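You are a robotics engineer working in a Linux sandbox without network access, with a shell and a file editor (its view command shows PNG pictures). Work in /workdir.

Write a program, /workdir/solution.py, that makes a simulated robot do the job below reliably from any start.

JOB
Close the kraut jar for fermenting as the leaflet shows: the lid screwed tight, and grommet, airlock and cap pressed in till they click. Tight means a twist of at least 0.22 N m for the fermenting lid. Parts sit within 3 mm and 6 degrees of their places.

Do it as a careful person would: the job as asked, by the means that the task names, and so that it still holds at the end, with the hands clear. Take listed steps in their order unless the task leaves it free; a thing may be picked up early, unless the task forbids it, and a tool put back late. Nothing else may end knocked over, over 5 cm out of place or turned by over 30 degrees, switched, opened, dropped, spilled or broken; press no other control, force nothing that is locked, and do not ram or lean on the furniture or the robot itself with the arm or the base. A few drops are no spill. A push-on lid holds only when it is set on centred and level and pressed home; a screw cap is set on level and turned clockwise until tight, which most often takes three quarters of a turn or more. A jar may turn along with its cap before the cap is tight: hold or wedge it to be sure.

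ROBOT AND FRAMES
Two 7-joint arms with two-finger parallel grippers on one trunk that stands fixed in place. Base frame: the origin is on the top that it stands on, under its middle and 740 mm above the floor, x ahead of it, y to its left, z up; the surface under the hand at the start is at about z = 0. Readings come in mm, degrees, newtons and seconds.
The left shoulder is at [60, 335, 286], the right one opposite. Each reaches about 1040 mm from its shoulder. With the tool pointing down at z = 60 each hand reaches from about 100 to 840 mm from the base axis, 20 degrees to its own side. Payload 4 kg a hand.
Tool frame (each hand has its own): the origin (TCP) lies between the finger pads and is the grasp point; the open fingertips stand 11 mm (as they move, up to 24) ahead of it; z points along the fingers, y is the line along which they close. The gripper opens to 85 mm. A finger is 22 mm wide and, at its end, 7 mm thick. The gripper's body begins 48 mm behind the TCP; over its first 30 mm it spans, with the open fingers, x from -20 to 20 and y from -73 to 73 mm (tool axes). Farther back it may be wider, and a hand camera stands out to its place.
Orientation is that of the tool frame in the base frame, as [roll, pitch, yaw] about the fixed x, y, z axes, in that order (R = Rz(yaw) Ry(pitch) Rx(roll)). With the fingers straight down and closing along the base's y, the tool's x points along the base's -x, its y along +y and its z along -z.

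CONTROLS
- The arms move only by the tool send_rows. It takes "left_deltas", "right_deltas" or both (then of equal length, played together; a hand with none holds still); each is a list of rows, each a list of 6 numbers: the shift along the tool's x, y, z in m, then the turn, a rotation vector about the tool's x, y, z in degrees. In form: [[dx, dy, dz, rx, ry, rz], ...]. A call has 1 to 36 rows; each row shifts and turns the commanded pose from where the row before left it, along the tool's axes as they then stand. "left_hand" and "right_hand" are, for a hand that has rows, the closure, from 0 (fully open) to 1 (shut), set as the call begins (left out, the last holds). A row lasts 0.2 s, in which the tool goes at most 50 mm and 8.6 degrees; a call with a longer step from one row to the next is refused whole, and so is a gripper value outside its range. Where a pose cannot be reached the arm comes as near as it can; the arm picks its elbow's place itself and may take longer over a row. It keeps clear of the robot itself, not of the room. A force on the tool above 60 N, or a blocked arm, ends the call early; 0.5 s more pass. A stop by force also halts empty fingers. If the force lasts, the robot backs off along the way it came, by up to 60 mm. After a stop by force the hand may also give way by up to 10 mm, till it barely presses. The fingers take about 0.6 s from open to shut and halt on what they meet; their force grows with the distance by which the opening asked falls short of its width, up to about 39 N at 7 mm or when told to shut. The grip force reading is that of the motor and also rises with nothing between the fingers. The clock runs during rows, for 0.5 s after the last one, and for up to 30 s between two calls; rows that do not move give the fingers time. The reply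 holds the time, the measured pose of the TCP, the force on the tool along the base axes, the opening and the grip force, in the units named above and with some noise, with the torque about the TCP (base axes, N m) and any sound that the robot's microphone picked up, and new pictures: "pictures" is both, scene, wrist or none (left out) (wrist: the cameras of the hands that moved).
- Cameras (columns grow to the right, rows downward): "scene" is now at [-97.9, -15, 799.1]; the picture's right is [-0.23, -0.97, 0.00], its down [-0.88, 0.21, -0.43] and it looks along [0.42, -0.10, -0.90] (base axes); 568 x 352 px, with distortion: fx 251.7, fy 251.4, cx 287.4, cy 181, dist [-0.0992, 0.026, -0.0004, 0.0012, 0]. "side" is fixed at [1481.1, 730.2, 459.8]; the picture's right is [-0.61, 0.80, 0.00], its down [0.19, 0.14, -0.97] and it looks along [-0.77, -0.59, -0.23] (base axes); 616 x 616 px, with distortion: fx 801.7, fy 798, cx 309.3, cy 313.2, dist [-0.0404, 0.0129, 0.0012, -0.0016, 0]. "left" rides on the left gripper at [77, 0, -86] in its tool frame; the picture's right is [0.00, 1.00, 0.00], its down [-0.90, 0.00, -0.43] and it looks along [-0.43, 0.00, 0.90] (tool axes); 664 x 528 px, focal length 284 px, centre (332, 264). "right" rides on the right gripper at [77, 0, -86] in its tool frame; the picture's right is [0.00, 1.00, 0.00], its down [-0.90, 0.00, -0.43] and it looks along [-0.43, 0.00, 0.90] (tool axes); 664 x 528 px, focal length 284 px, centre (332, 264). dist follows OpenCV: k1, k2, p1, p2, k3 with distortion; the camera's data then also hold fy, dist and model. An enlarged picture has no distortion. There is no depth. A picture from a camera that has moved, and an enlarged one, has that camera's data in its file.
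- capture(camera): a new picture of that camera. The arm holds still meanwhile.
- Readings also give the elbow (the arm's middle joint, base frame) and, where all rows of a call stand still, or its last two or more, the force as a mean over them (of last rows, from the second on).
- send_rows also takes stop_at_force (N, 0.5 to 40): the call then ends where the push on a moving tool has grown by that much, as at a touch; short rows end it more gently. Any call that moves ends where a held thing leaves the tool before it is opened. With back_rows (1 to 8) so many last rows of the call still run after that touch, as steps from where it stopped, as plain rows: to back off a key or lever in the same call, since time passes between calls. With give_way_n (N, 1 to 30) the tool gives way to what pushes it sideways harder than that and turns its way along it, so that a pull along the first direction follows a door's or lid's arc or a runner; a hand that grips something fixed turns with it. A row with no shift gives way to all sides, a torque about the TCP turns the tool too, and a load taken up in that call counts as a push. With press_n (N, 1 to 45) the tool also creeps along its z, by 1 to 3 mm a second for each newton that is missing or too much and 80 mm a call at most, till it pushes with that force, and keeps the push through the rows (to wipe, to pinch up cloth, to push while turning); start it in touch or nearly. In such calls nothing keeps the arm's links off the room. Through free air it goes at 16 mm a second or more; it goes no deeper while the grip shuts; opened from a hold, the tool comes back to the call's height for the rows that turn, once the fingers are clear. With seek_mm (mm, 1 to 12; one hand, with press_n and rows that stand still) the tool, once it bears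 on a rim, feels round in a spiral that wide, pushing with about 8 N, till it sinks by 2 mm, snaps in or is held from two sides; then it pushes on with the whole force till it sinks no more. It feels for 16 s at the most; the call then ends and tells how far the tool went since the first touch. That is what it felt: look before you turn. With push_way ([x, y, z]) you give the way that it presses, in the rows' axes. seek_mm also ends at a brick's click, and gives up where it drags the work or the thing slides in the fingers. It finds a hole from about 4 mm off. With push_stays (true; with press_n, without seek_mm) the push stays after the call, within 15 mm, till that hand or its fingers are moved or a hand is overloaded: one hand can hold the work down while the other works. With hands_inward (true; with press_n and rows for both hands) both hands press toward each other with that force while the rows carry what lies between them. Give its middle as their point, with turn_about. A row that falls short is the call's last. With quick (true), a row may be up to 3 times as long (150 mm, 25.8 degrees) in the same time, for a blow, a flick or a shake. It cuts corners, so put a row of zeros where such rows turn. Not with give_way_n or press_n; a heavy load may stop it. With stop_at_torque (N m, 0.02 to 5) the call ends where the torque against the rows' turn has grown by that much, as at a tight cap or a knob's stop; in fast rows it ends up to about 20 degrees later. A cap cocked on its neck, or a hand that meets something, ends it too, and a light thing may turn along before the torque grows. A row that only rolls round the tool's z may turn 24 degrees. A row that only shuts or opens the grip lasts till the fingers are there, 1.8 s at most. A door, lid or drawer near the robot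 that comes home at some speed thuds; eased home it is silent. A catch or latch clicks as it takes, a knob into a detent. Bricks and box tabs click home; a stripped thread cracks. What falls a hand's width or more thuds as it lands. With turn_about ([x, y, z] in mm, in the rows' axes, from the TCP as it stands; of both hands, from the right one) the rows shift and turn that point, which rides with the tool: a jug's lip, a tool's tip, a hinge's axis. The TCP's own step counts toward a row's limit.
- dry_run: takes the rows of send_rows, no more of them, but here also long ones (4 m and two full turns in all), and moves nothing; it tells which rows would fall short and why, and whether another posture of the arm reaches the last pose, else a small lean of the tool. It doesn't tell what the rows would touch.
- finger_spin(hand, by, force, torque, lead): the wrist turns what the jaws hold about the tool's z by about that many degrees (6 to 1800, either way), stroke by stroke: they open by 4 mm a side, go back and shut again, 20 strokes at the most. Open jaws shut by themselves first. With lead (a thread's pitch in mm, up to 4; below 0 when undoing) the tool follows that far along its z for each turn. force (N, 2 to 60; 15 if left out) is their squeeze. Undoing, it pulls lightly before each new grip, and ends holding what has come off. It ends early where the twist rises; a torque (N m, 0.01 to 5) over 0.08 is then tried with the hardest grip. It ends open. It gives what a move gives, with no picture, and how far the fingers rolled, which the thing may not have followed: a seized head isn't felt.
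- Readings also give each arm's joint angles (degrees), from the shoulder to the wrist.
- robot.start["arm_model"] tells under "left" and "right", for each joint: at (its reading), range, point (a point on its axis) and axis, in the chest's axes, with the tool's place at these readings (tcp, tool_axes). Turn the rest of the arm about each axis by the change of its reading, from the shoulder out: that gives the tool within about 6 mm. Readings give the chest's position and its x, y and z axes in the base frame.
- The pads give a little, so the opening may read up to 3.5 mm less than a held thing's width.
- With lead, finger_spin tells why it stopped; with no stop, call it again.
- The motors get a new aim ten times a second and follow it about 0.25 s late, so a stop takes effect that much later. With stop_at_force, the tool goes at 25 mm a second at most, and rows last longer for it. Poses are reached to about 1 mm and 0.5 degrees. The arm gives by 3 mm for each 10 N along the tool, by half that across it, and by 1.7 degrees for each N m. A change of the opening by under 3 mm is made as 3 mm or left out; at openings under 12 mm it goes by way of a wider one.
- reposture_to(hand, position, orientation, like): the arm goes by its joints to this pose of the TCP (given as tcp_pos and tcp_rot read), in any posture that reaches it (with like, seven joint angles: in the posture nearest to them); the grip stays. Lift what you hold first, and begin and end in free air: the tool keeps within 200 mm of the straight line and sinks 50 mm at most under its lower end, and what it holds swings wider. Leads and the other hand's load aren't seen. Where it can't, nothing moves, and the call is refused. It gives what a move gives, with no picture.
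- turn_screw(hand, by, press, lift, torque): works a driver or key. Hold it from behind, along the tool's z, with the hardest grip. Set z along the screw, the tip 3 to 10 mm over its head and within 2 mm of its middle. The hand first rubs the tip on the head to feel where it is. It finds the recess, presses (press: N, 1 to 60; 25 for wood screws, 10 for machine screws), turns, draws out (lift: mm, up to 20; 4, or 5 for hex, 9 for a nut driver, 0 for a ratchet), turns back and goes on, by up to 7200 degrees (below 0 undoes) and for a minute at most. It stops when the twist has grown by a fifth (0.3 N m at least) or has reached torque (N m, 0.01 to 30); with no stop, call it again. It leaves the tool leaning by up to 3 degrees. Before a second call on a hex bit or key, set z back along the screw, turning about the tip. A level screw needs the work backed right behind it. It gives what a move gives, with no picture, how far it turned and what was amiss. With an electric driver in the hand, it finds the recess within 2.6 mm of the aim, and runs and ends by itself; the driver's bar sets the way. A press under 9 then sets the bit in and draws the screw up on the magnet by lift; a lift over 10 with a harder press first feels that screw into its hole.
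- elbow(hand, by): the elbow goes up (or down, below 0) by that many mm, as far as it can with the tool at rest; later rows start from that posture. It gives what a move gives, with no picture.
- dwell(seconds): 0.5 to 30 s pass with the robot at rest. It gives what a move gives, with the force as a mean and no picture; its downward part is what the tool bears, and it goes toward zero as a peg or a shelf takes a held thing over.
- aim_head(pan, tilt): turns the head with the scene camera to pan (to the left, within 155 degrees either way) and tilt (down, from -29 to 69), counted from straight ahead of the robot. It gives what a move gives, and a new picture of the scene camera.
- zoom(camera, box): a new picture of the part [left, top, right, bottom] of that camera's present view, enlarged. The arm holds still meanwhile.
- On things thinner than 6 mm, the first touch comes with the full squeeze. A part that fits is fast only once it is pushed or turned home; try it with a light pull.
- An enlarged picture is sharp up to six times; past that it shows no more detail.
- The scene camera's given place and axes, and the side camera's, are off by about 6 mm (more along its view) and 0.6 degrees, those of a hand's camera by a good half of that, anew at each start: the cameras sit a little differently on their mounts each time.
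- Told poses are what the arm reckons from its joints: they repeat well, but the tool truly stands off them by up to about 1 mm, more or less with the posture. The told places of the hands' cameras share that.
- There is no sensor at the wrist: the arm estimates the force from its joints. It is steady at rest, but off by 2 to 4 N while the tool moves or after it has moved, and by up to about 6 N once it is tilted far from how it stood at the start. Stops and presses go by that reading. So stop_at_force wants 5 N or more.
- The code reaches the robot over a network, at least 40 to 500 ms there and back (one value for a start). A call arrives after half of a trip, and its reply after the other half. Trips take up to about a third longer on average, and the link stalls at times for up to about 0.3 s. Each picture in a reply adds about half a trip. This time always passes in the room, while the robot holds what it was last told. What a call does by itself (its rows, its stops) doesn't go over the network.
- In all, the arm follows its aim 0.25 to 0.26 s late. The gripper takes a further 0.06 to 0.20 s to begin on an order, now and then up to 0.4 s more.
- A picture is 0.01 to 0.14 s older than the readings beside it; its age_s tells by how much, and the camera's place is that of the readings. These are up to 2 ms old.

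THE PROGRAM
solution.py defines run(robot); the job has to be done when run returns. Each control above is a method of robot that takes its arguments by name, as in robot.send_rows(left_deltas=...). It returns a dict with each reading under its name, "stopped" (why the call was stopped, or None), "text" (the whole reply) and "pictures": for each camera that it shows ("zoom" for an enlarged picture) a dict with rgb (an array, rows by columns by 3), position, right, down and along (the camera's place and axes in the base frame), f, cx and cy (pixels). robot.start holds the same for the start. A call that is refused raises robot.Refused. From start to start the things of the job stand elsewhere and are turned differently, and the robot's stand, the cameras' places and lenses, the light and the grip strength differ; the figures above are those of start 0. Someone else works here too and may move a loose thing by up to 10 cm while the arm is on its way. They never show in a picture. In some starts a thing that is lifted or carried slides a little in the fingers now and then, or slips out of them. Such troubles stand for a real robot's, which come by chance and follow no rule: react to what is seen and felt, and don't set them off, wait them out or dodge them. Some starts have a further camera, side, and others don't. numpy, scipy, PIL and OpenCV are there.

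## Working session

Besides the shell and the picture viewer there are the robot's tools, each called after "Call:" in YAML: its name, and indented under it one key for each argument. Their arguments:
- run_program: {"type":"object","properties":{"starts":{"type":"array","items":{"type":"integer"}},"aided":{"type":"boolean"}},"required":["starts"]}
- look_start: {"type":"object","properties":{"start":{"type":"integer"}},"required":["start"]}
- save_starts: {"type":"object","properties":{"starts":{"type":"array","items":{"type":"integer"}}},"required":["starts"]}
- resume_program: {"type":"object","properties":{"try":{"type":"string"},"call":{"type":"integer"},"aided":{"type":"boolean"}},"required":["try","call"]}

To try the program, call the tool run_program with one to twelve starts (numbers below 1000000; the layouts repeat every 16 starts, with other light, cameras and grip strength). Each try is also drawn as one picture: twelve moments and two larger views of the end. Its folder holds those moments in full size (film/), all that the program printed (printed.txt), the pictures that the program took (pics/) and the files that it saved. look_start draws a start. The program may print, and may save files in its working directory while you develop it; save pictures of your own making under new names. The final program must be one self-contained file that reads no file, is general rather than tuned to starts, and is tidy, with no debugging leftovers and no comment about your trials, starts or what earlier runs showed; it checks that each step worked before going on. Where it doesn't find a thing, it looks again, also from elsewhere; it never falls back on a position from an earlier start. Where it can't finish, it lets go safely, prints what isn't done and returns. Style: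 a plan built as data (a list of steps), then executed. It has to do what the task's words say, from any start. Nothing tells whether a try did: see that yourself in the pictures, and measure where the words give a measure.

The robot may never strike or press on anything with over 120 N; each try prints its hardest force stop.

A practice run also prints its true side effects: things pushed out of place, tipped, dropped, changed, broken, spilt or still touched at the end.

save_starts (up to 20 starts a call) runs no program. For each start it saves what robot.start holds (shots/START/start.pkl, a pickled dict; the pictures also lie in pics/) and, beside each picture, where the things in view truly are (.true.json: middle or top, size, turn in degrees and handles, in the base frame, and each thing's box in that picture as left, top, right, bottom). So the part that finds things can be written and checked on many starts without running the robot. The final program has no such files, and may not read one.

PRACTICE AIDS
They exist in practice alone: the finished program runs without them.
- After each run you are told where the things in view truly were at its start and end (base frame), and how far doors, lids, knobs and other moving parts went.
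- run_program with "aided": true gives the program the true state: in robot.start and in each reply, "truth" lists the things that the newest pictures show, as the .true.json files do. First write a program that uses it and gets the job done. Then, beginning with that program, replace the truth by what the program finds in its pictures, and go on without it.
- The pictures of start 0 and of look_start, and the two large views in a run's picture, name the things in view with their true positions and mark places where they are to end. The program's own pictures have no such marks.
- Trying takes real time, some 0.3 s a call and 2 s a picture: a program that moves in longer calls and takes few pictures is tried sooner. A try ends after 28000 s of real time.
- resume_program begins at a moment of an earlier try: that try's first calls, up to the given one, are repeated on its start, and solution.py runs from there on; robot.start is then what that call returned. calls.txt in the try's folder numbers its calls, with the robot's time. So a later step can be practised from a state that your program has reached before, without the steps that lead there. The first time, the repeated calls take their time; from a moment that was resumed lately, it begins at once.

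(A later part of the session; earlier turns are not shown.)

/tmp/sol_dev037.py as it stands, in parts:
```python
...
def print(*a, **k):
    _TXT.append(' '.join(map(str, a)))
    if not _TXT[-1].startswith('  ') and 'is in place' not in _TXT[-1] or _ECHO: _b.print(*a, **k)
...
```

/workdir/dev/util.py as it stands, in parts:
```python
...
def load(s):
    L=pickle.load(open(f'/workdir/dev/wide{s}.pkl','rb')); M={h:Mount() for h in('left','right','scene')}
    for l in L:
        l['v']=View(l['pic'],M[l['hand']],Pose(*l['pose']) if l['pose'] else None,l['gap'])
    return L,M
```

```bash
cd /workdir; cat > dev/probe_head.py <<'E'
import numpy as np
from scipy.spatial.transform import Rotation as Ro
np.set_printoptions(precision=1,suppress=True,linewidth=200)
class P:
    def __init__(s,robot,h,p,rot):
        s.r,s.h=robot,h; s.aim=np.array(p,float); s.R=Ro.from_euler('xyz',rot,degrees=True).as_matrix(); s.last=None
    def go(s,p,pace=10,**k):
        p=np.array(p,float); d=p-s.aim; n=int(max(1,np.ceil(np.linalg.norm(d)/pace)))
        r=s.r.send_rows(**{s.h+'_deltas':[list(s.R.T@d/1000/n)+[0,0,0]]*n},**k)
        s.pos=np.array(r[s.h+'_tcp_pos']); s.aim=s.pos.copy() if r['stopped'] else p; s.reply=r
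        return r
    def hand(s,gap,**k): s.reply=s.r.send_rows(**{s.h+'_deltas':[[0]*6],s.h+'_hand':1-gap/85},**k); s.pos=np.array(s.reply[s.h+'_tcp_pos'])
    def see(s,label,extra=('lid',)):
        r=s.reply if s.reply.get('pictures') else s.r.capture(camera='scene')
        t={x['name'].split()[-1]:x for x in r['truth']}
        off=np.array(t['plate']['centre'])[:2]; d=off-(off if s.last is None else s.last); s.last=off
        print(label,'kick',d,'y',t['plate']['yaw'],'jar',t['jar']['centre'][:2],*[t[e]['centre'] for e in extra if e in t],'tcp',s.pos,'F',s.reply[s.h+'_wrist_force'],s.reply.get('heard') or '')
E
python3 - <<'E'
import pickle
L=pickle.load(open('/workdir/runs/037_start104/rec.pkl','rb')); r=L[160][2]
print(r['right_tcp_pos'],r['right_tcp_rot'])
open('/workdir/solution.py','w').write(open('/workdir/dev/probe_head.py').read()+'''
def run(robot):
    b=P(robot,'right',%r,%r); xy=b.aim[:2].copy()
    b.go([*xy,180],pictures='scene'); b.see('start')
    for name,off,pace in [('asis',(0,0),2)]*3+[('aligned',(-0.5,0.9),2)]*4+[('slow',(0,0),0.5)]*3+[('other',(-1,2),2)]*3:
        b.go([*(xy+off),178]); b.go([*(xy+off),168],pace=pace,stop_at_force=6,pictures='scene'); b.see(name+' land')
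        b.go([*(xy+off),181],pace=4,pictures='scene'); b.see('   lift')
'''%(r['right_tcp_pos'],r['right_tcp_rot']))
import numpy as np,glob
np.set_printoptions(precision=0,suppress=True,linewidth=200)
for f in sorted(glob.glob('/workdir/shots/5000*/start.pkl')):
    r=pickle.load(open(f,'rb')); s=int(f.split('/')[-2]); print(s%16,np.array(r['right_joint angles']),np.array(r['right_tcp_pos']),np.array(r['left_joint angles']),np.array(r['left_tcp_pos']))
E
```

```text
[387.9, -62.4, 190.9] [-179.8, -0.2, 30.3]
2 [-49.  35. -87.  91.  35.  88. 141.] [ 445. -312.  317.] [  3.  22. -37.  86.  13.  76. 139.] [442. 126. 294.]
3 [ -5.  18. -39.  90.  12.  76. 144.] [ 430. -162.  304.] [-18.  20. -59.  82.  17.  88. 140.] [425. 175. 365.]
4 [-109.  -39.  -63.   92.  -35.  105. -138.] [ 369. -275.  378.] [ 28.  12. -15.  81.   3.  87. 138.] [368.  76. 373.]
5 [  3.   7. -15.  98.   2.  75. 162.] [ 396. -233.  311.] [ -4.  21. -43.  85.  14.  80. 140.] [438. 141. 315.]
6 [ -9.  18. -45.  88.  13.  79. 143.] [ 429. -166.  317.] [ 13.   7. -25.  86.   3.  88. 142.] [354. 128. 383.]
7 [  4.  11. -22.  88.   4.  81. 154.] [ 418. -190.  342.] [-10.  16. -43.  88.  11.  80. 146.] [424. 178. 327.]
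9 [ -4.  15. -37.  80.   9.  88. 147.] [ 428. -169.  373.] [ -2.  16. -35.  83.   9.  84. 147.] [429. 164. 353.]
13 [-20.  29. -54.  83.  24.  80. 145.] [ 496. -222.  296.] [ -3.  19. -39.  86.  12.  79. 143.] [434. 152. 319.]
14 [-19.  20. -58.  90.  17.  80. 140.] [ 423. -181.  320.] [-29.  35. -72.  84.  33.  85. 138.] [489. 236. 300.]
2 [-34.  31. -71.  86.  29.  84. 143.] [ 475. -263.  312.] [ -4.  20. -40.  92.  13.  72. 142.] [433. 156. 278.]
3 [ -0.  23. -42.  84.  16.  78. 137.] [ 444. -122.  304.] [  7.  14. -22.  84.   5.  83. 151.] [429. 166. 350.]
4 [-109.  -40.  -64.   97.  -36.  101. -137.] [ 369. -275.  352.] [ 25.  13. -18.  84.   4.  83. 137.] [368.  78. 352.]
5 [ -4.   6. -21.  96.   2.  79. 163.] [ 392. -240.  334.] [-31.  27. -81.  86.  26.  89. 132.] [416. 196. 354.]
6 [ -3.  17. -39.  79.  10.  88. 145.] [ 431. -159.  369.] [  2.  20. -35.  87.  12.  77. 142.] [439. 138. 302.]
4 [-29.  26. -60.  84.  23.  82. 149.] [ 478. -258.  317.] [  5.  22. -34.  88.  13.  74. 140.] [443. 124. 283.]
5 [  4.  12. -22.  91.   5.  78. 154.] [ 420. -188.  322.] [-20.  18. -53.  95.  15.  74. 143.] [417. 195. 293.]
6 [-23.  24. -52.  79.  19.  86. 152.] [ 483. -249.  344.] [-24.  18. -62.  82.  15.  90. 144.] [416. 195. 380.]
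4 [-34.   7. -53.  91.   5.  85. 160.] [ 386. -250.  369.] [  8.  16. -24.  83.   7.  82. 148.] [436. 146. 337.]
4 [-128.  -45.  -74.   93.  -44.   99. -130.] [ 437. -323.  316.] [  8.  16. -23.  84.   6.  81. 148.] [435. 150. 332.]
4 [-31.  33. -57.  82.  28.  80. 153.] [ 522. -306.  284.] [ 16.  23. -23.  80.   9.  79. 140.] [451.  89. 306.]
```

Call:
resume_program:
  try: "037_start104"
  call: 161
  aided: true

```text
start 104: the program ran to its end; ended at 408 s after 40 calls; force stops 0; side effects: kraut lid is still touched; picture: runs/041_start104/film.png
truly, at the start (base frame, mm): stemmed press plate middle [463.0, 46.0, 20.0], turned -153.0 degrees; stoneware weight middle [512.0, -49.0, 13.0], turned 139.0 degrees; lip seal middle [656.0, 103.0, 6.0], turned -82.0 degrees; airlock bell middle [483.0, -127.0, 16.0], turned -52.0 degrees; fermenting lid middle [738.0, -147.0, 19.0], turned 36.0 degrees; rubber grommet middle [227.0, 30.0, 10.0], turned -104.0 degrees; airlock cup middle [400.0, 151.0, 19.0], turned -99.0 degrees; airlock cap middle [125.0, -40.0, 7.0], turned 16.0 degrees; fermenting jar leaflet middle [630.0, -360.0, 133.0], turned 179.0 degrees; square kraut jar middle [388.0, -60.0, 68.0], turned 180.0 degrees; airlock block middle [228.0, -110.0, 12.0], turned 180.0 degrees
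truly, at the end (base frame, mm): stemmed press plate middle [385.0, -68.0, 108.0], turned 148.0 degrees; stoneware weight middle [386.0, -68.0, 105.0], turned 149.0 degrees; lip seal middle [386.0, -60.0, 136.0], turned -111.0 degrees; airlock bell middle [483.0, -127.0, 16.0], turned -52.0 degrees; fermenting lid middle [386.0, -60.0, 151.0], turned 65.0 degrees; rubber grommet middle [227.0, 30.0, 10.0], turned -104.0 degrees; airlock cup middle [400.0, 151.0, 19.0], turned -99.0 degrees; airlock cap middle [125.0, -40.0, 7.0], turned 16.0 degrees; square kraut jar middle [387.0, -60.0, 71.0], turned -180.0 degrees; airlock block middle [228.0, -110.0, 12.0], turned 180.0 degrees; fermenting jar leaflet middle [630.0, -360.0, 133.0], turned 179.0 degrees
73.4] F [1.3, 2.3, -2.7] 
   lift kick [1. 1.] y 148.0 jar [388.0, -61.0] [388.0, -63.0, 156.0] tcp [387.2 -64.4 182.1] F [0.0, -0.6, -0.9] 
aligned land kick [ 0. -1.] y 148.0 jar [388.0, -61.0] [388.0, -61.0, 147.0] tcp [387.2 -62.  173.1] F [1.8, 0.8, -0.4] 
   lift kick [-1.  0.] y 148.0 jar [387.0, -61.0] [387.0, -62.0, 156.0] tcp [386.7 -63.  181.8] F [-1.0, -0.7, 0.2] 
aligned land kick [0. 0.] y 148.0 jar [388.0, -60.0] [388.0, -60.0, 147.0] tcp [387.4 -61.4 172.7] F [-1.0, -0.3, 2.4] 
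   lift kick [-1. -1.] y 148.0 jar [387.0, -61.0] [387.0, -62.0, 152.0] tcp [386.3 -62.6 178. ] F [-0.6, -1.2, -11.8] 
aligned land kick [1. 1.] y 148.0 jar [388.0, -60.0] [388.0, -60.0, 147.0] tcp [387.4 -61.3 173.2] F [-0.1, 1.1, 0.9] 
   lift kick [ 0. -1.] y 148.0 jar [387.0, -61.0] [387.0, -62.0, 151.0] tcp [386.6 -63.1 176.4] F [1.5, 0.0, -10.8] 
aligned land kick [1. 1.] y 148.0 jar [388.0, -61.0] [388.0, -61.0, 147.0] tcp [387.7 -61.6 173.1] F [0.0, -1.8, -0.4] 
   lift kick [-2. -1.] y 148.0 jar [387.0, -61.0] [387.0, -62.0, 150.0] tcp [386.3 -62.9 176. ] F [-0.2, -0.3, -11.8] 
slow land kick [2. 0.] y 148.0 jar [389.0, -61.0] [389.0, -61.0, 147.0] tcp [388.  -62.6 173.2] F [-0.6, 1.4, 1.0] 
   lift kick [-1. -1.] y 148.0 jar [388.0, -62.0] [388.0, -63.0, 151.0] tcp [387.  -64.2 176.6] F [-0.3, 0.3, -11.2] 
slow land kick [1. 2.] y 148.0 jar [389.0, -60.0] [389.0, -61.0, 147.0] tcp [388.1 -62.2 173.4] F [-0.3, 1.6, 1.1] 
   lift kick [-1. -2.] y 148.0 jar [388.0, -61.0] [387.0, -63.0, 150.0] tcp [386.7 -63.8 176.5] F [-0.2, 0.7, -11.5] 
slow land kick [1. 1.] y 148.0 jar [389.0, -61.0] [389.0, -61.0, 147.0] tcp [388.  -62.3 173.3] F [-0.9, 2.3, 0.4] 
   lift kick [-2. -1.] y 148.0 jar [387.0, -61.0] [387.0, -63.0, 150.0] tcp [386.1 -64.1 176.5] F [0.2, -0.9, -11.0] 
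other land kick [1. 3.] y 148.0 jar [388.0, -59.0] [388.0, -59.0, 147.0] tcp [387.4 -60.5 173.3] F [2.6, 0.3, -1.4] 
   lift kick [-1. -1.] y 148.0 jar [387.0, -60.0] [386.0, -61.0, 151.0] tcp [385.2 -61.7 177. ] F [0.9, 0.1, -10.4] 
other land kick [1. 1.] y 148.0 jar [388.0, -59.0] [388.0, -59.0, 147.0] tcp [386.8 -60.3 173.2] F [1.5, 2.0, 0.5] 
   lift kick [-2. -1.] y 148.0 jar [387.0, -60.0] [386.0, -61.0, 151.0] tcp [384.8 -62.2 177. ] F [-0.3, -0.3, -11.3] 
other land kick [2. 1.] y 148.0 jar [388.0, -59.0] [388.0, -59.0, 147.0] tcp [386.9 -60.6 173.2] F [1.1, 0.6, -0.3] 
   lift kick [-2. -1.] y 148.0 jar [387.0, -60.0] [386.0, -60.0, 151.0] tcp [384.8 -61.6 176.8] F [-0.1, -1.5, -10.6]
```

```bash
cd /workdir; head -9 runs/041_start104/printed.txt; ls runs/039_start104/film runs/039_start104/pics; cat runs/039_start104/calls.txt | tail -16
```

```text
start kick [0. 0.] y 146.0 jar [388.0, -60.0] [388.0, -61.0, 154.0] tcp [387.4 -62.5 180. ] F [0.2, -1.1, -0.1] 
asis land kick [ 1. -2.] y 146.0 jar [389.0, -61.0] [389.0, -61.0, 147.0] tcp [388.4 -61.7 172.7] F [-1.0, -0.9, 0.9] 
   lift kick [-1.  0.] y 147.0 jar [388.0, -61.0] [387.0, -63.0, 155.0] tcp [386.6 -63.5 180.7] F [0.7, -1.0, 0.4] 
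asis land kick [0. 0.] y 147.0 jar [388.0, -60.0] [388.0, -60.0, 147.0] tcp [387.9 -60.9 172.6] F [0.4, 2.3, 0.6] 
   lift kick [-1. -2.] y 147.0 jar [387.0, -61.0] [388.0, -63.0, 156.0] tcp [387.2 -64.1 181.4] F [-0.5, -0.5, 0.4] 
asis land kick [ 0. -4.] y 148.0 jar [388.0, -61.0] [388.0, -62.0, 148.0] tcp [387.8 -63.  173.4] F [1.3, 2.3, -2.7] 
   lift kick [1. 1.] y 148.0 jar [388.0, -61.0] [388.0, -63.0, 156.0] tcp [387.2 -64.4 182.1] F [0.0, -0.6, -0.9] 
aligned land kick [ 0. -1.] y 148.0 jar [388.0, -61.0] [388.0, -61.0, 147.0] tcp [387.2 -62.  173.1] F [1.8, 0.8, -0.4] 
   lift kick [-1.  0.] y 148.0 jar [387.0, -61.0] [387.0, -62.0, 156.0] tcp [386.7 -63.  181.8] F [-1.0, -0.7, 0.2] 
runs/039_start104/film:
00_322s.png
01_340s.png
02_340s.png
03_351s.png
04_352s.png
05_352s.png
06_355s.png
07_355s.png
08_357s.png
09_358s.png
10_358s.png
11_358s.png

runs/039_start104/pics:
195_zoom.json
195_zoom.png
196_scene.json
196_scene.png
197_right.json
197_right.png
199_scene.json
199_scene.png
200_right.json
200_right.png
202_scene.json
202_scene.png
203_right.json
203_right.png
205_scene.json
205_scene.png
206_right.json
206_right.png
208_scene.json
208_scene.png
209_right.json
209_right.png
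160 350.5 s send_rows
161 350.6 s zoom
162 350.8 s capture
163 351.1 s capture
164 352.2 s send_rows
165 352.3 s capture
166 352.5 s capture
167 355.1 s send_rows
168 355.3 s capture
169 355.5 s capture
170 356.6 s send_rows
171 356.7 s capture
172 356.9 s capture
173 358.0 s send_rows
174 358.1 s capture
175 358.4 s capture
```

```bash
cd /workdir; python3 - <<'E'
s=open('dev/probe_head.py').read()
s=s[:s.index('    def see')]+'''    def roll(s,deg):
        s.r.send_rows(**{s.h+'_deltas':[[0,0,0,0,0,deg/2]]*2}); s.R=s.R@Ro.from_euler('z',deg,degrees=True).as_matrix()
    def see(s,label,extra=('lid',)):
        r=s.reply if s.reply.get('pictures') else s.r.capture(camera='scene')
        t={x['name'].split()[-1]:x for x in r['truth']}
        off=(np.array(t['plate']['centre'])-t['jar']['centre'])[:2]; d=off-(off if s.last is None else s.last); s.last=off
        print(label,'kick',d,'at',off,*[t[e]['centre'][2] for e in extra+('jar',) if e in t],s.pos,s.reply.get('heard') or '')
'''
open('dev/probe_head.py','w').write(s)
body='''
DROP=%s
def run(robot):
    b=P(robot,'right',[387.9, -62.4, 190.9],[-179.8, -0.2, 30.3]); c=np.array([387.7,-61.2])
    b.go([*c,186],pictures='scene'); b.see('start')
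    for off in [(0,-1.5),(0,1.5),(1.5,0),(-1.5,0),(0,0)]*2:
        b.go([*(c+off),186])
        if DROP:
            b.go([*(c+off),173+DROP],pace=2,stop_at_force=6); b.hand(56,pictures='scene'); b.see(str(off))
            b.go([*c,173]); b.hand(0)
        else:
            b.go([*(c+off),168],pace=2,stop_at_force=6,pictures='scene'); b.see(str(off))
        b.roll(-8); b.go([*c,186],pace=4); b.roll(8)
'''
open('/tmp/pa.py','w').write(s+body%0); open('/tmp/pb.py','w').write(s+body%3)
E
cp /tmp/pa.py solution.py
```

```text
(no output)
```

Call:
resume_program:
  try: "037_start104"
  call: 161
  aided: true

```text
start 104: the program ran to its end; ended at 421 s after 51 calls; force stops 0; side effects: kraut lid is still touched; picture: runs/042_start104/film.png
truly, at the start (base frame, mm): stemmed press plate middle [463.0, 46.0, 20.0], turned -153.0 degrees; stoneware weight middle [512.0, -49.0, 13.0], turned 139.0 degrees; lip seal middle [656.0, 103.0, 6.0], turned -82.0 degrees; airlock bell middle [483.0, -127.0, 16.0], turned -52.0 degrees; fermenting lid middle [738.0, -147.0, 19.0], turned 36.0 degrees; rubber grommet middle [227.0, 30.0, 10.0], turned -104.0 degrees; airlock cup middle [400.0, 151.0, 19.0], turned -99.0 degrees; airlock cap middle [125.0, -40.0, 7.0], turned 16.0 degrees; fermenting jar leaflet middle [630.0, -360.0, 133.0], turned 179.0 degrees; square kraut jar middle [388.0, -60.0, 68.0], turned 180.0 degrees; airlock block middle [228.0, -110.0, 12.0], turned 180.0 degrees
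truly, at the end (base frame, mm): stemmed press plate middle [386.0, -67.0, 105.0], turned 150.0 degrees; stoneware weight middle [386.0, -67.0, 102.0], turned 155.0 degrees; lip seal middle [388.0, -61.0, 133.0], turned -109.0 degrees; airlock bell middle [483.0, -127.0, 16.0], turned -52.0 degrees; fermenting lid middle [389.0, -61.0, 160.0], turned 12.0 degrees; rubber grommet middle [227.0, 30.0, 10.0], turned -104.0 degrees; airlock cup middle [400.0, 151.0, 19.0], turned -99.0 degrees; airlock cap middle [125.0, -40.0, 7.0], turned 16.0 degrees; square kraut jar middle [388.0, -60.0, 68.0], turned -178.0 degrees; airlock block middle [228.0, -110.0, 12.0], turned 180.0 degrees; fermenting jar leaflet middle [630.0, -360.0, 133.0], turned 179.0 degrees
start kick [0. 0.] at [0. 0.] 160.0 68.0 [387.1 -61.8 185.7] 
(0, -1.5) kick [-1. -3.] at [-1. -3.] 147.0 68.0 [388.1 -61.6 172.7] 
(0, 1.5) kick [1. 0.] at [ 0. -3.] 147.0 68.0 [386.8 -61.2 172.7] 
(1.5, 0) kick [2. 1.] at [ 2. -2.] 147.0 68.0 [388.6 -60.  172.8] 
(-1.5, 0) kick [-4. -4.] at [-2. -6.] 147.0 68.0 [388.1 -60.3 172.6] 
(0, 0) kick [ 2. -1.] at [ 0. -7.] 147.0 68.0 [387.2 -62.1 172.5] 
(0, -1.5) kick [0. 3.] at [ 0. -4.] 147.0 68.0 [387.2 -62.  172.5] 
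(0, 1.5) kick [0. 0.] at [ 0. -4.] 147.0 68.0 [387.5 -61.  172.4] 
(1.5, 0) kick [ 1. -1.] at [ 1. -5.] 147.0 68.0 [388.1 -60.4 172.4] 
(-1.5, 0) kick [-2.  0.] at [-1. -5.] 147.0 68.0 [388.7 -60.5 172.4] 
(0, 0) kick [-1. -2.] at [-2. -7.] 147.0 68.0 [387.4 -61.5 172.4]
```

```bash
cd /workdir; cp /tmp/pb.py solution.py
```

```text
(no output)
```

Call:
resume_program:
  try: "037_start104"
  call: 161
  aided: true

```text
start 104: the program ran to its end; ended at 447 s after 81 calls; force stops 0; side effects: kraut lid is still touched; picture: runs/043_start104/film.png
truly, at the start (base frame, mm): stemmed press plate middle [463.0, 46.0, 20.0], turned -153.0 degrees; stoneware weight middle [512.0, -49.0, 13.0], turned 139.0 degrees; lip seal middle [656.0, 103.0, 6.0], turned -82.0 degrees; airlock bell middle [483.0, -127.0, 16.0], turned -52.0 degrees; fermenting lid middle [738.0, -147.0, 19.0], turned 36.0 degrees; rubber grommet middle [227.0, 30.0, 10.0], turned -104.0 degrees; airlock cup middle [400.0, 151.0, 19.0], turned -99.0 degrees; airlock cap middle [125.0, -40.0, 7.0], turned 16.0 degrees; fermenting jar leaflet middle [630.0, -360.0, 133.0], turned 179.0 degrees; square kraut jar middle [388.0, -60.0, 68.0], turned 180.0 degrees; airlock block middle [228.0, -110.0, 12.0], turned 180.0 degrees
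truly, at the end (base frame, mm): stemmed press plate middle [389.0, -62.0, 105.0], turned 147.0 degrees; stoneware weight middle [390.0, -62.0, 102.0], turned 149.0 degrees; lip seal middle [388.0, -61.0, 132.0], turned -109.0 degrees; airlock bell middle [483.0, -127.0, 16.0], turned -52.0 degrees; fermenting lid middle [388.0, -61.0, 159.0], turned 11.0 degrees; rubber grommet middle [227.0, 30.0, 10.0], turned -104.0 degrees; airlock cup middle [400.0, 151.0, 19.0], turned -99.0 degrees; airlock cap middle [125.0, -40.0, 7.0], turned 16.0 degrees; square kraut jar middle [388.0, -60.0, 68.0], turned -178.0 degrees; airlock block middle [228.0, -110.0, 12.0], turned 180.0 degrees; fermenting jar leaflet middle [630.0, -360.0, 133.0], turned 179.0 degrees
start kick [0. 0.] at [0. 0.] 160.0 68.0 [387.1 -61.8 185.7] 
(0, -1.5) kick [1. 0.] at [1. 0.] 147.0 68.0 [387.8 -62.5 175.7] 
(0, 1.5) kick [-1. -1.] at [ 0. -1.] 147.0 68.0 [387.3 -60.2 175.6] 
(1.5, 0) kick [1. 0.] at [ 1. -1.] 147.0 68.0 [388.7 -61.6 175.7] 
(-1.5, 0) kick [0. 0.] at [ 1. -1.] 147.0 68.0 [386.  -61.5 175.7] 
(0, 0) kick [0. 0.] at [ 1. -1.] 147.0 68.0 [387.4 -61.5 175.4] 
(0, -1.5) kick [ 0. -1.] at [ 1. -2.] 147.0 68.0 [387.3 -63.5 174.5] 
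(0, 1.5) kick [0. 0.] at [ 1. -2.] 147.0 68.0 [387.4 -59.4 174.8] 
(1.5, 0) kick [0. 0.] at [ 1. -2.] 147.0 68.0 [388.5 -61.6 175. ] 
(-1.5, 0) kick [0. 0.] at [ 1. -2.] 147.0 68.0 [385.9 -61.3 174.9] 
(0, 0) kick [0. 0.] at [ 1. -2.] 147.0 68.0 [387.4 -61.2 174.1]
```

```bash
cd /workdir/dev; wc -l p*.py; cat build.sh
```

```text
   17 p0_head.py
   88 p1_geom.py
  133 p2_shapes.py
   56 p2b_parts.py
  255 p3_view.py
  242 p4_find.py
  206 p5_arm.py
  282 p6_room.py
  232 p7_crew.py
  373 p8_job.py
    6 pics.py
   19 probe_head.py
 1909 total
#!/bin/sh
# usage: build.sh [dev]
cd /workdir/dev
cat p0_head.py p1_geom.py p2_shapes.py p2b_parts.py p3_view.py p4_find.py p5_arm.py p6_room.py p7_crew.py p8_job.py > /workdir/solution.py
[ "$1" = dev ] && cat trace.py >> /workdir/solution.py
python -m py_compile /workdir/solution.py && wc -l /workdir/solution.py
```

```bash
cd /workdir/dev; cat p8_job.py
```

```text
# ----------------------------------------------------------------------------- the job

@dataclass(frozen=True)
class Step:
    """One picture of the leaflet: a part goes onto another. The heights are those of the part's underside."""

    part: Thing
    onto: Thing
    mouth: float              # the top of all that is already on the jar
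    rests: float              # where the part comes to rest by itself
    home: float               # where it has to end
    fasten: Callable = None   # what brings it from the one to the other
    tips_above: float = 0.0   # the fingertips stay above this, and the part drops the rest of the way
    press_gap: float = 0.0    # the opening with which the fingertips press on its top
    clicks: bool = False
    seek: float = 0.0         # how widely it may feel about for its hole
    play: float = 4.0         # how far off the axis it may end
    stray: float = 4.0        # farther off than this, it is taken up and put on again


class Job(Crew):
    """Carries out steps: each round it does whatever the state of the part calls for."""

    ROUNDS = 30
    ATTEMPTS = 4

    def __init__(self, robot):
        super().__init__(robot)
        self.last_seen, self.misses, self.dead_ends, self.attempts, self.checked, self.fast = {}, 0, 0, 0, False, False

    def carry_out(self, step):
        self.link.clicks, self.dead_ends, self.attempts, self.checked, self.fast = 0, 0, 0, False, False
        for _ in range(self.ROUNDS):
            try:
                if self.advance(step):
                    return True
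            except (Setback, self.refusal) as setback:
                print(f"{step.part.name}: {setback}")
                self.withdraw(step)
        return False

    def advance(self, step):
        part, room = step.part, self.room
        if self.active.part is part:
            self.deliver(self.active, step)
        elif part not in room.where:
            self.search(part, self.last_seen.get(part, room.where[JAR].p))
        elif part not in room.stack:
            self.take(step)
        elif not self.checked:
            self.check_seat(step)
        elif self.is_home(step):
            return True
        elif self.attempts == self.ATTEMPTS:
            raise Stuck(f"the {part.name} does not go home")
        else:
            self.attempts, self.checked = self.attempts + 1, False
            step.fasten(self, step)
        return False

    def withdraw(self, step):
        """After a setback: bring the hand back into free air, and mark where a lost part left it."""
        arm, part = self.active, step.part
        try:
            if arm.part is None and part not in self.room.where and part not in self.last_seen:
                self.last_seen[part] = arm.pose.p
                if np.linalg.norm((arm.pose.p - self.room.where[JAR].p)[:2]) < 110:
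                    self.expect_on_jar(step)
            if arm.part is None and arm.way_out is not None:
                arm.open_to(max(arm.gap, part.grip.width) + 6)
            arm.back_out()
        except (Setback, self.refusal) as setback:
            print(f"{part.name}: {setback}")

    def expect_on_jar(self, step):
        self.room.where[step.part] = Pose(vec(*self.room.where[step.onto].p[:2], step.rests))
        self.room.stack.append(step.part)
        self.checked, self.fast = False, False

    # ---- taking

    @staticmethod
    def ready_to_put(part, held, allowance=0.0):
        """Whether a part that is held like this can go onto the jar."""
        return angle_between(held.z, -UP) < (92 if part is CUP else 18) + allowance

    def lowest(self, step, held):
        """How low the part's underside is carried."""
        tips = held.local([(x, 0, tip_reach(step.part.grip.width)) for x in (-11, 11)])[:, 2].min()
        return max(step.home - 3, step.tips_above - tips)

    def way_to_jar(self, step, arm, start, held):
        lowest = self.lowest(step, held)
        goal = Pose(vec(*self.known(arm, JAR).p[:2], lowest))
        return way_to_put(self.room, arm, start, step.part, held, goal, step.mouth + 45 - lowest)

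    def way_to_table(self, part, arm, start, held, tilt):
        hand_on_top = Pose(R=turn(-UP * bearing(held.R[2])))
        for drop, place in product((0, 6), free_places(self.room, arm, part)[:36:12]):
            goal = (part.shape.resting(place, tilt) @ hand_on_top).shifted(UP * drop)
            reach = way_to_put(self.room, arm, start, part, held, goal, 70)
            if reach is not None:
                return reach
        return None

    def plan_take(self, step):
        """A grasp from which the part can go straight onto the jar, or else to a better place on the table."""
        part, room = step.part, self.room
        pose = room.where[part]
        slight, steep = ((0, 20, -20, 40, -40) if part is CUP else (0, 15, -15)), (0, 15, -15, 30, -30, 45, -45, 58, -58)
        options = [(slight, 18, None), (steep, 18, part.tilts[0]), (slight, 8, None), (steep, 8, part.tilts[0])]
        for leans, slack, tilt in options + [(steep, 12, 90)] * (90 in part.tilts):
            ways = []
            for reach in ways_to_take(room, part, pose, leans, slack):
                held = reach.tool.inverse() @ pose
                askew = 0 if tilt is None else abs(angle_between(held.z, -UP) - tilt)
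                if self.ready_to_put(part, held) if tilt is None else askew < 62:
                    ways.append((reach.cost + askew, reach, held))
            for _, reach, held in sorted(ways, key=lambda way: way[0])[:8]:
                arm, start = reach.arm, reach.posture
                if room.route(arm, arm.posture, start, hand_cloud(reach.opening)) and (
                        self.way_to_jar(step, arm, start, held) if tilt is None
                        else self.way_to_table(part, arm, start, held, tilt)):
                    return reach
        self.last_seen[part], self.dead_ends = room.where.pop(part).p, self.dead_ends + 1
        raise (Setback if self.dead_ends < 3 else Stuck)(f"there is no way to take the {part.name}")

    def take(self, step):
        part, room = step.part, self.room
        planned, reach = room.where[part], self.plan_take(step)
        arm = reach.arm
        arm.open_to(reach.opening)
        self.travel(reach)
        if self.measure(arm, part) <= 0.45:
            self.last_seen[part] = room.where.pop(part).p
            raise Setback("it is no longer where it was")
        pose = self.known(arm, part)
        change = room.where[part].carry(part.shape.middle) - planned.carry(part.shape.middle)
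        if np.linalg.norm(change) > 6 or angle_between(pose.z, planned.z) > 8:
            return
        arm.way_out = pose @ planned.inverse() @ reach.hover
        arm.move(arm.way_out)
        if arm.move(pose @ planned.inverse() @ reach.tool, pace=5, stop_at_force=8):
            arm.back_out()
            self.check_neighbours(arm, part)
            raise Setback("the fingers met something on the way down")
        arm.grip(part, pose)
        del room.where[part]
        self.misses = 0
        self.last_seen.pop(part, None)
        arm.back_out()

    def check_neighbours(self, arm, part):
        place = self.room.where[part].p
        near = [thing for thing in ON_TABLE if thing in self.room.where and thing not in self.room.stack
                and np.linalg.norm(self.room.where[thing].p - place) < 190]
        for thing in [thing for thing in near if self.measure(arm, thing) <= 0.45]:
            self.search(thing, self.room.where[thing].p)

    # ---- putting

    def on_axis(self, arm, step, height):
        """The tool pose, near the present one, that holds the part upright over its seat with its underside at a height."""
        R = turn_onto(arm.aim.R @ arm.held.z, UP) @ arm.aim.R
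        return Pose(vec(*self.known(arm, step.onto).p[:2], height) - R @ arm.held.p, R)

    def deliver(self, arm, step):
        """Carry the held part over its seat and line it up there, till it stays put in the fingers."""
        part = step.part
        ready = self.misses < 2 and self.ready_to_put(part, arm.held, 8)
        reach = ready and self.way_to_jar(step, arm, arm.posture, arm.held)
        if not reach:
            return self.set_down(arm)
        self.travel(reach)
        arm.way_out = reach.hover
        self.measure_in_hand(arm)
        if step.onto is not JAR and self.ready_to_put(part, arm.held, 8):
            over = self.on_axis(arm, step, step.mouth + 25)
            arm.move(over.shifted(-60 * unit(over.R[:, 0] * [1, 1, 0])) if over.z[2] < -0.8 else over)
            self.measure(arm, step.onto)
        for _ in range(3):
            if not self.ready_to_put(part, arm.held, 8):
                return arm.back_out()
            arm.way_out, before = self.on_axis(arm, step, step.mouth + 45), arm.held
            arm.move(self.on_axis(arm, step, step.mouth + 22))
            arm.move(self.on_axis(arm, step, step.mouth + 8), pace=5, stop_at_force=8)
            self.measure_in_hand(arm)
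            if np.linalg.norm(arm.held.p - before.p) < 1.5 and angle_between(arm.held.z, before.z) < 2.5:
                break
        self.insert(arm, step)

    def insert(self, arm, step):
        """Lower the held part along the axis till it rests, push it on its way, and let go."""
        def stands_high(by):
            return touched and (arm.pose @ arm.held).p[2] > max(lowest, step.rests) + by

        lowest = self.lowest(step, arm.held)
        arm.move(self.on_axis(arm, step, step.mouth + 6), pace=2, stop_at_force=8)
        touched = arm.move(self.on_axis(arm, step, lowest), pace=2, stop_at_force=6)
        for _ in range(3):
            if step.clicks and stands_high(2):
                arm.press(9, splay=0)
        if step.seek and stands_high(step.mouth - step.rests - 2.5):
            arm.press(9, splay=0, seek_mm=step.seek)
        if stands_high(4):
            self.misses += 1
            raise Setback("it stands on a rim")
        arm.let_go()
        self.expect_on_jar(step)
        arm.back_out()

    def set_down(self, arm):
        """Put the held part on a free place of the table, as near to upright as the hand can turn it."""
        part, shape = arm.part, arm.part.shape
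        self.measure_in_hand(arm)
        for tilt in part.tilts:
            reach = self.way_to_table(part, arm, arm.posture, arm.held, tilt)
            if reach is not None:
                break
        else:
            raise Setback(f"there is no place for the {part.name}")
        goal = reach.tool @ arm.held
        self.travel(reach)
        self.measure_in_hand(arm)
        R = turn_onto(reach.tool.R @ arm.held.z, goal.z) @ reach.tool.R
        tool = Pose(goal.p - R @ arm.held.p, R)
        arm.way_out = tool.shifted(UP * 70)
        arm.move(arm.way_out)
        if not arm.move(tool.shifted(UP * 12), pace=5, stop_at_force=8):
            arm.move(tool.shifted(-UP * 3), pace=2, stop_at_force=6)
        arm.let_go()
        self.learn(arm, part, shape.resting(goal.carry(shape.middle), tilt, bearing(goal.z)))
        arm.back_out()

    # ---- checking and making fast

    def misfit(self, step):
        """How far a part on the jar is off the axis, how much it leans, and how far its high side is above home."""
        pose, shape = self.room.where[step.part], step.part.shape
        aside = np.linalg.norm((pose.carry(shape.middle) - self.room.where[JAR].p)[:2])
        return aside, angle_between(pose.z, UP), pose.p[2] + shape.radius * np.hypot(*pose.z[:2]) - step.home

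    def check_seat(self, step):
        """Look at a part on the jar. If it is not there or not on its way home, it has to be fetched again."""
        part = step.part
        score = self.inspect(part, (step.home, step.mouth))
        aside, lean, high = self.misfit(step)
        self.checked = True
        if part is not self.room.stack[-1]:
            return
        if score < 0.45:
            self.room.stack.remove(part)
            self.last_seen[part] = self.room.where.pop(part).p
            raise Setback("it is not on the jar")
        if not self.is_home(step) and (step.fasten is None or aside > step.stray or lean > 14):
            self.room.stack.remove(part)
            raise Setback(f"it sits {aside:.1f} mm off the middle, {lean:.0f} degrees askew and {high:.1f} mm high")

    def is_home(self, step):
        aside, lean, high = self.misfit(step)
        loose = step.rests == step.home
        held = self.link.clicks > 0 if step.clicks else self.fast or loose
        lenience = 0.3 * self.attempts
        return held and aside < step.play + lenience and lean < 4.5 and abs(high) < (7 if loose else 2.2) + lenience

    def hover_over(self, thing, tips, gap, dislike=lambda reach: abs(reach.posture[6])):
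        """Bring the hand upright over a thing; gives the pose in which its tips are at a place beside its axis."""
        arm = self.active
        place = self.known(arm, thing).p * [1, 1, 0] + tips + UP * tip_reach(gap)
        cloud, solids = hand_cloud(gap), self.room.solids(arm, self.room.stack)
        reaches = [self.room.reach(arm, Pose(place, hand_axes(yaw)), Pose(place + UP * 45, hand_axes(yaw)), cloud, solids)
                   for yaw in YAWS]
        reach = min(filter(None, reaches), default=None,
                    key=lambda r: r.cost + 0.1 * np.abs(r.posture - arm.posture).sum() + dislike(r))
        if reach is None:
            raise Setback(f"the {arm.side} hand does not get over the jar")
        self.travel(reach)
        arm.way_out = reach.hover
        return reach.tool

    def centre(self, step):
        """Shut the fingers over the jar's axis on the top of the stem, which draws the plate and its load there."""
        arm, room = self.active, self.room
        off = (room.where[PLATE].p - room.where[JAR].p) * [1, 1, 0]
        tool = self.hover_over(JAR, UP * (step.home + 33), 12, lambda reach: 300 * abs(unit(off) @ reach.tool.R[:, 0]))
        opening = 17 + 2 * np.linalg.norm(off)
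        arm.open_to(opening)
        if arm.move(tool, pace=5, stop_at_force=8):
            raise Setback("the fingers met something on the way down")
        arm.open_to(10)
        arm.open_to(opening)
        for thing in {PLATE, WEIGHT} & set(room.stack):
            room.where[thing] = room.where[thing].shifted(-off)
        arm.back_out()

    def press_home(self, step):
        """Press on the part's top with the fingertips, harder step by step; on a leaning ring, on its high side."""
        arm, part = self.active, step.part
        top, axis = step.home + part.shape.height, self.room.where[part].z
        lopsided = part.grip.beside > 0 and angle_between(axis, UP) > 2.2
        gap, aside = (0.0, -part.grip.beside * unit(axis * [1, 1, 0])) if lopsided else (step.press_gap, 0.0)
        tool = self.hover_over(part, aside + UP * top, gap)
        arm.open_to(gap)
        if not arm.move(tool.shifted(UP * (step.rests - step.home + 8)), pace=5, stop_at_force=8):
            arm.move(tool.shifted(-UP * 2), pace=2, stop_at_force=8)
        high = np.inf
        for force in range(9, 46, 4 if step.clicks else 9):
            arm.press(force)
            was_down, high = high < 1, arm.pose.p[2] - tip_reach(arm.gap) - top
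            if self.link.clicks > 0 if step.clicks else was_down:
                break
        self.room.where[part].p[2], self.fast = step.home + max(high, 0), high < 2.5 and not lopsided
        for lighter in (0.6 * force, 6):
            arm.press(lighter)
        arm.back_out()

    def screw_tight(self, step):
        """Take the lid by its knob and turn it clockwise till the twist is well over what is asked."""
        arm, part = self.active, step.part
        knob = self.room.where[part].p[2] + part.grip.level - part.grip.bite
        tool = self.hover_over(part, UP * (knob + 1), part.grip.width)
        arm.open_to(part.grip.width + 14)
        if arm.move(tool, pace=5, stop_at_force=8):
            raise Setback("the fingers met something on the way down")
        for _ in range(3):
            reply = self.link.call("finger_spin", hand=arm.side, by=720, force=30, torque=0.45, lead=4)
            if reply["stopped"]:
                break
        arm.aim = arm.pose
        self.fast = "rose to the torque" in str(reply["stopped"])
        if self.fast:
            self.room.where[part].p[2] = step.home
        arm.way_out = arm.aim.shifted(UP * 50)
        arm.open_to(part.grip.width + 14)
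        arm.back_out()

    def clear_hands(self):
        """Put down what is still held, and take both arms away from the work."""
        for arm in sorted(self.arms, key=lambda arm: arm is not self.active):
            for action in ([self.set_down] if arm.part else []) + [self.park]:
                try:
                    action(arm)
                except (Setback, self.refusal) as setback:
                    print(setback)


SEAT_PLATE = Step(PLATE, JAR, mouth=135, rests=85, home=85, fasten=Job.centre, play=1.2, stray=12)
PLAN = [
    SEAT_PLATE,
    Step(WEIGHT, PLATE, mouth=135, rests=89, home=89, tips_above=131, play=14),
    SEAT_PLATE,  # the weight may shift the plate as it lands
    Step(SEAL, JAR, mouth=135, rests=132.5, home=126, fasten=Job.press_home, press_gap=67),
    SEAT_PLATE,  # and so may the press on the seal
    Step(LID, SEAL, mouth=138, rests=128, home=122, fasten=Job.screw_tight),
    Step(GROMMET, LID, mouth=160, rests=151, home=150, fasten=Job.press_home, tips_above=160.5, clicks=True, seek=4),
    Step(CUP, GROMMET, mouth=170, rests=151.5, home=150, fasten=Job.press_home, press_gap=25, clicks=True, seek=4),
    Step(BELL, CUP, mouth=220, rests=185, home=185, tips_above=222),
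    Step(CAP, CUP, mouth=220, rests=211.5, home=210.5, fasten=Job.press_home, clicks=True),
]


def run(robot):
    job, left = Job(robot), list(PLAN)
    try:
        job.survey()
        while left and job.carry_out(left[0]):
            print(f"the {left.pop(0).part.name} is in place")
    except (Setback, Stuck, robot.Refused) as trouble:
        print(trouble)
    job.clear_hands()
    print("not done: " + ", ".join(step.part.name for step in left) if left else "the jar is closed")
```

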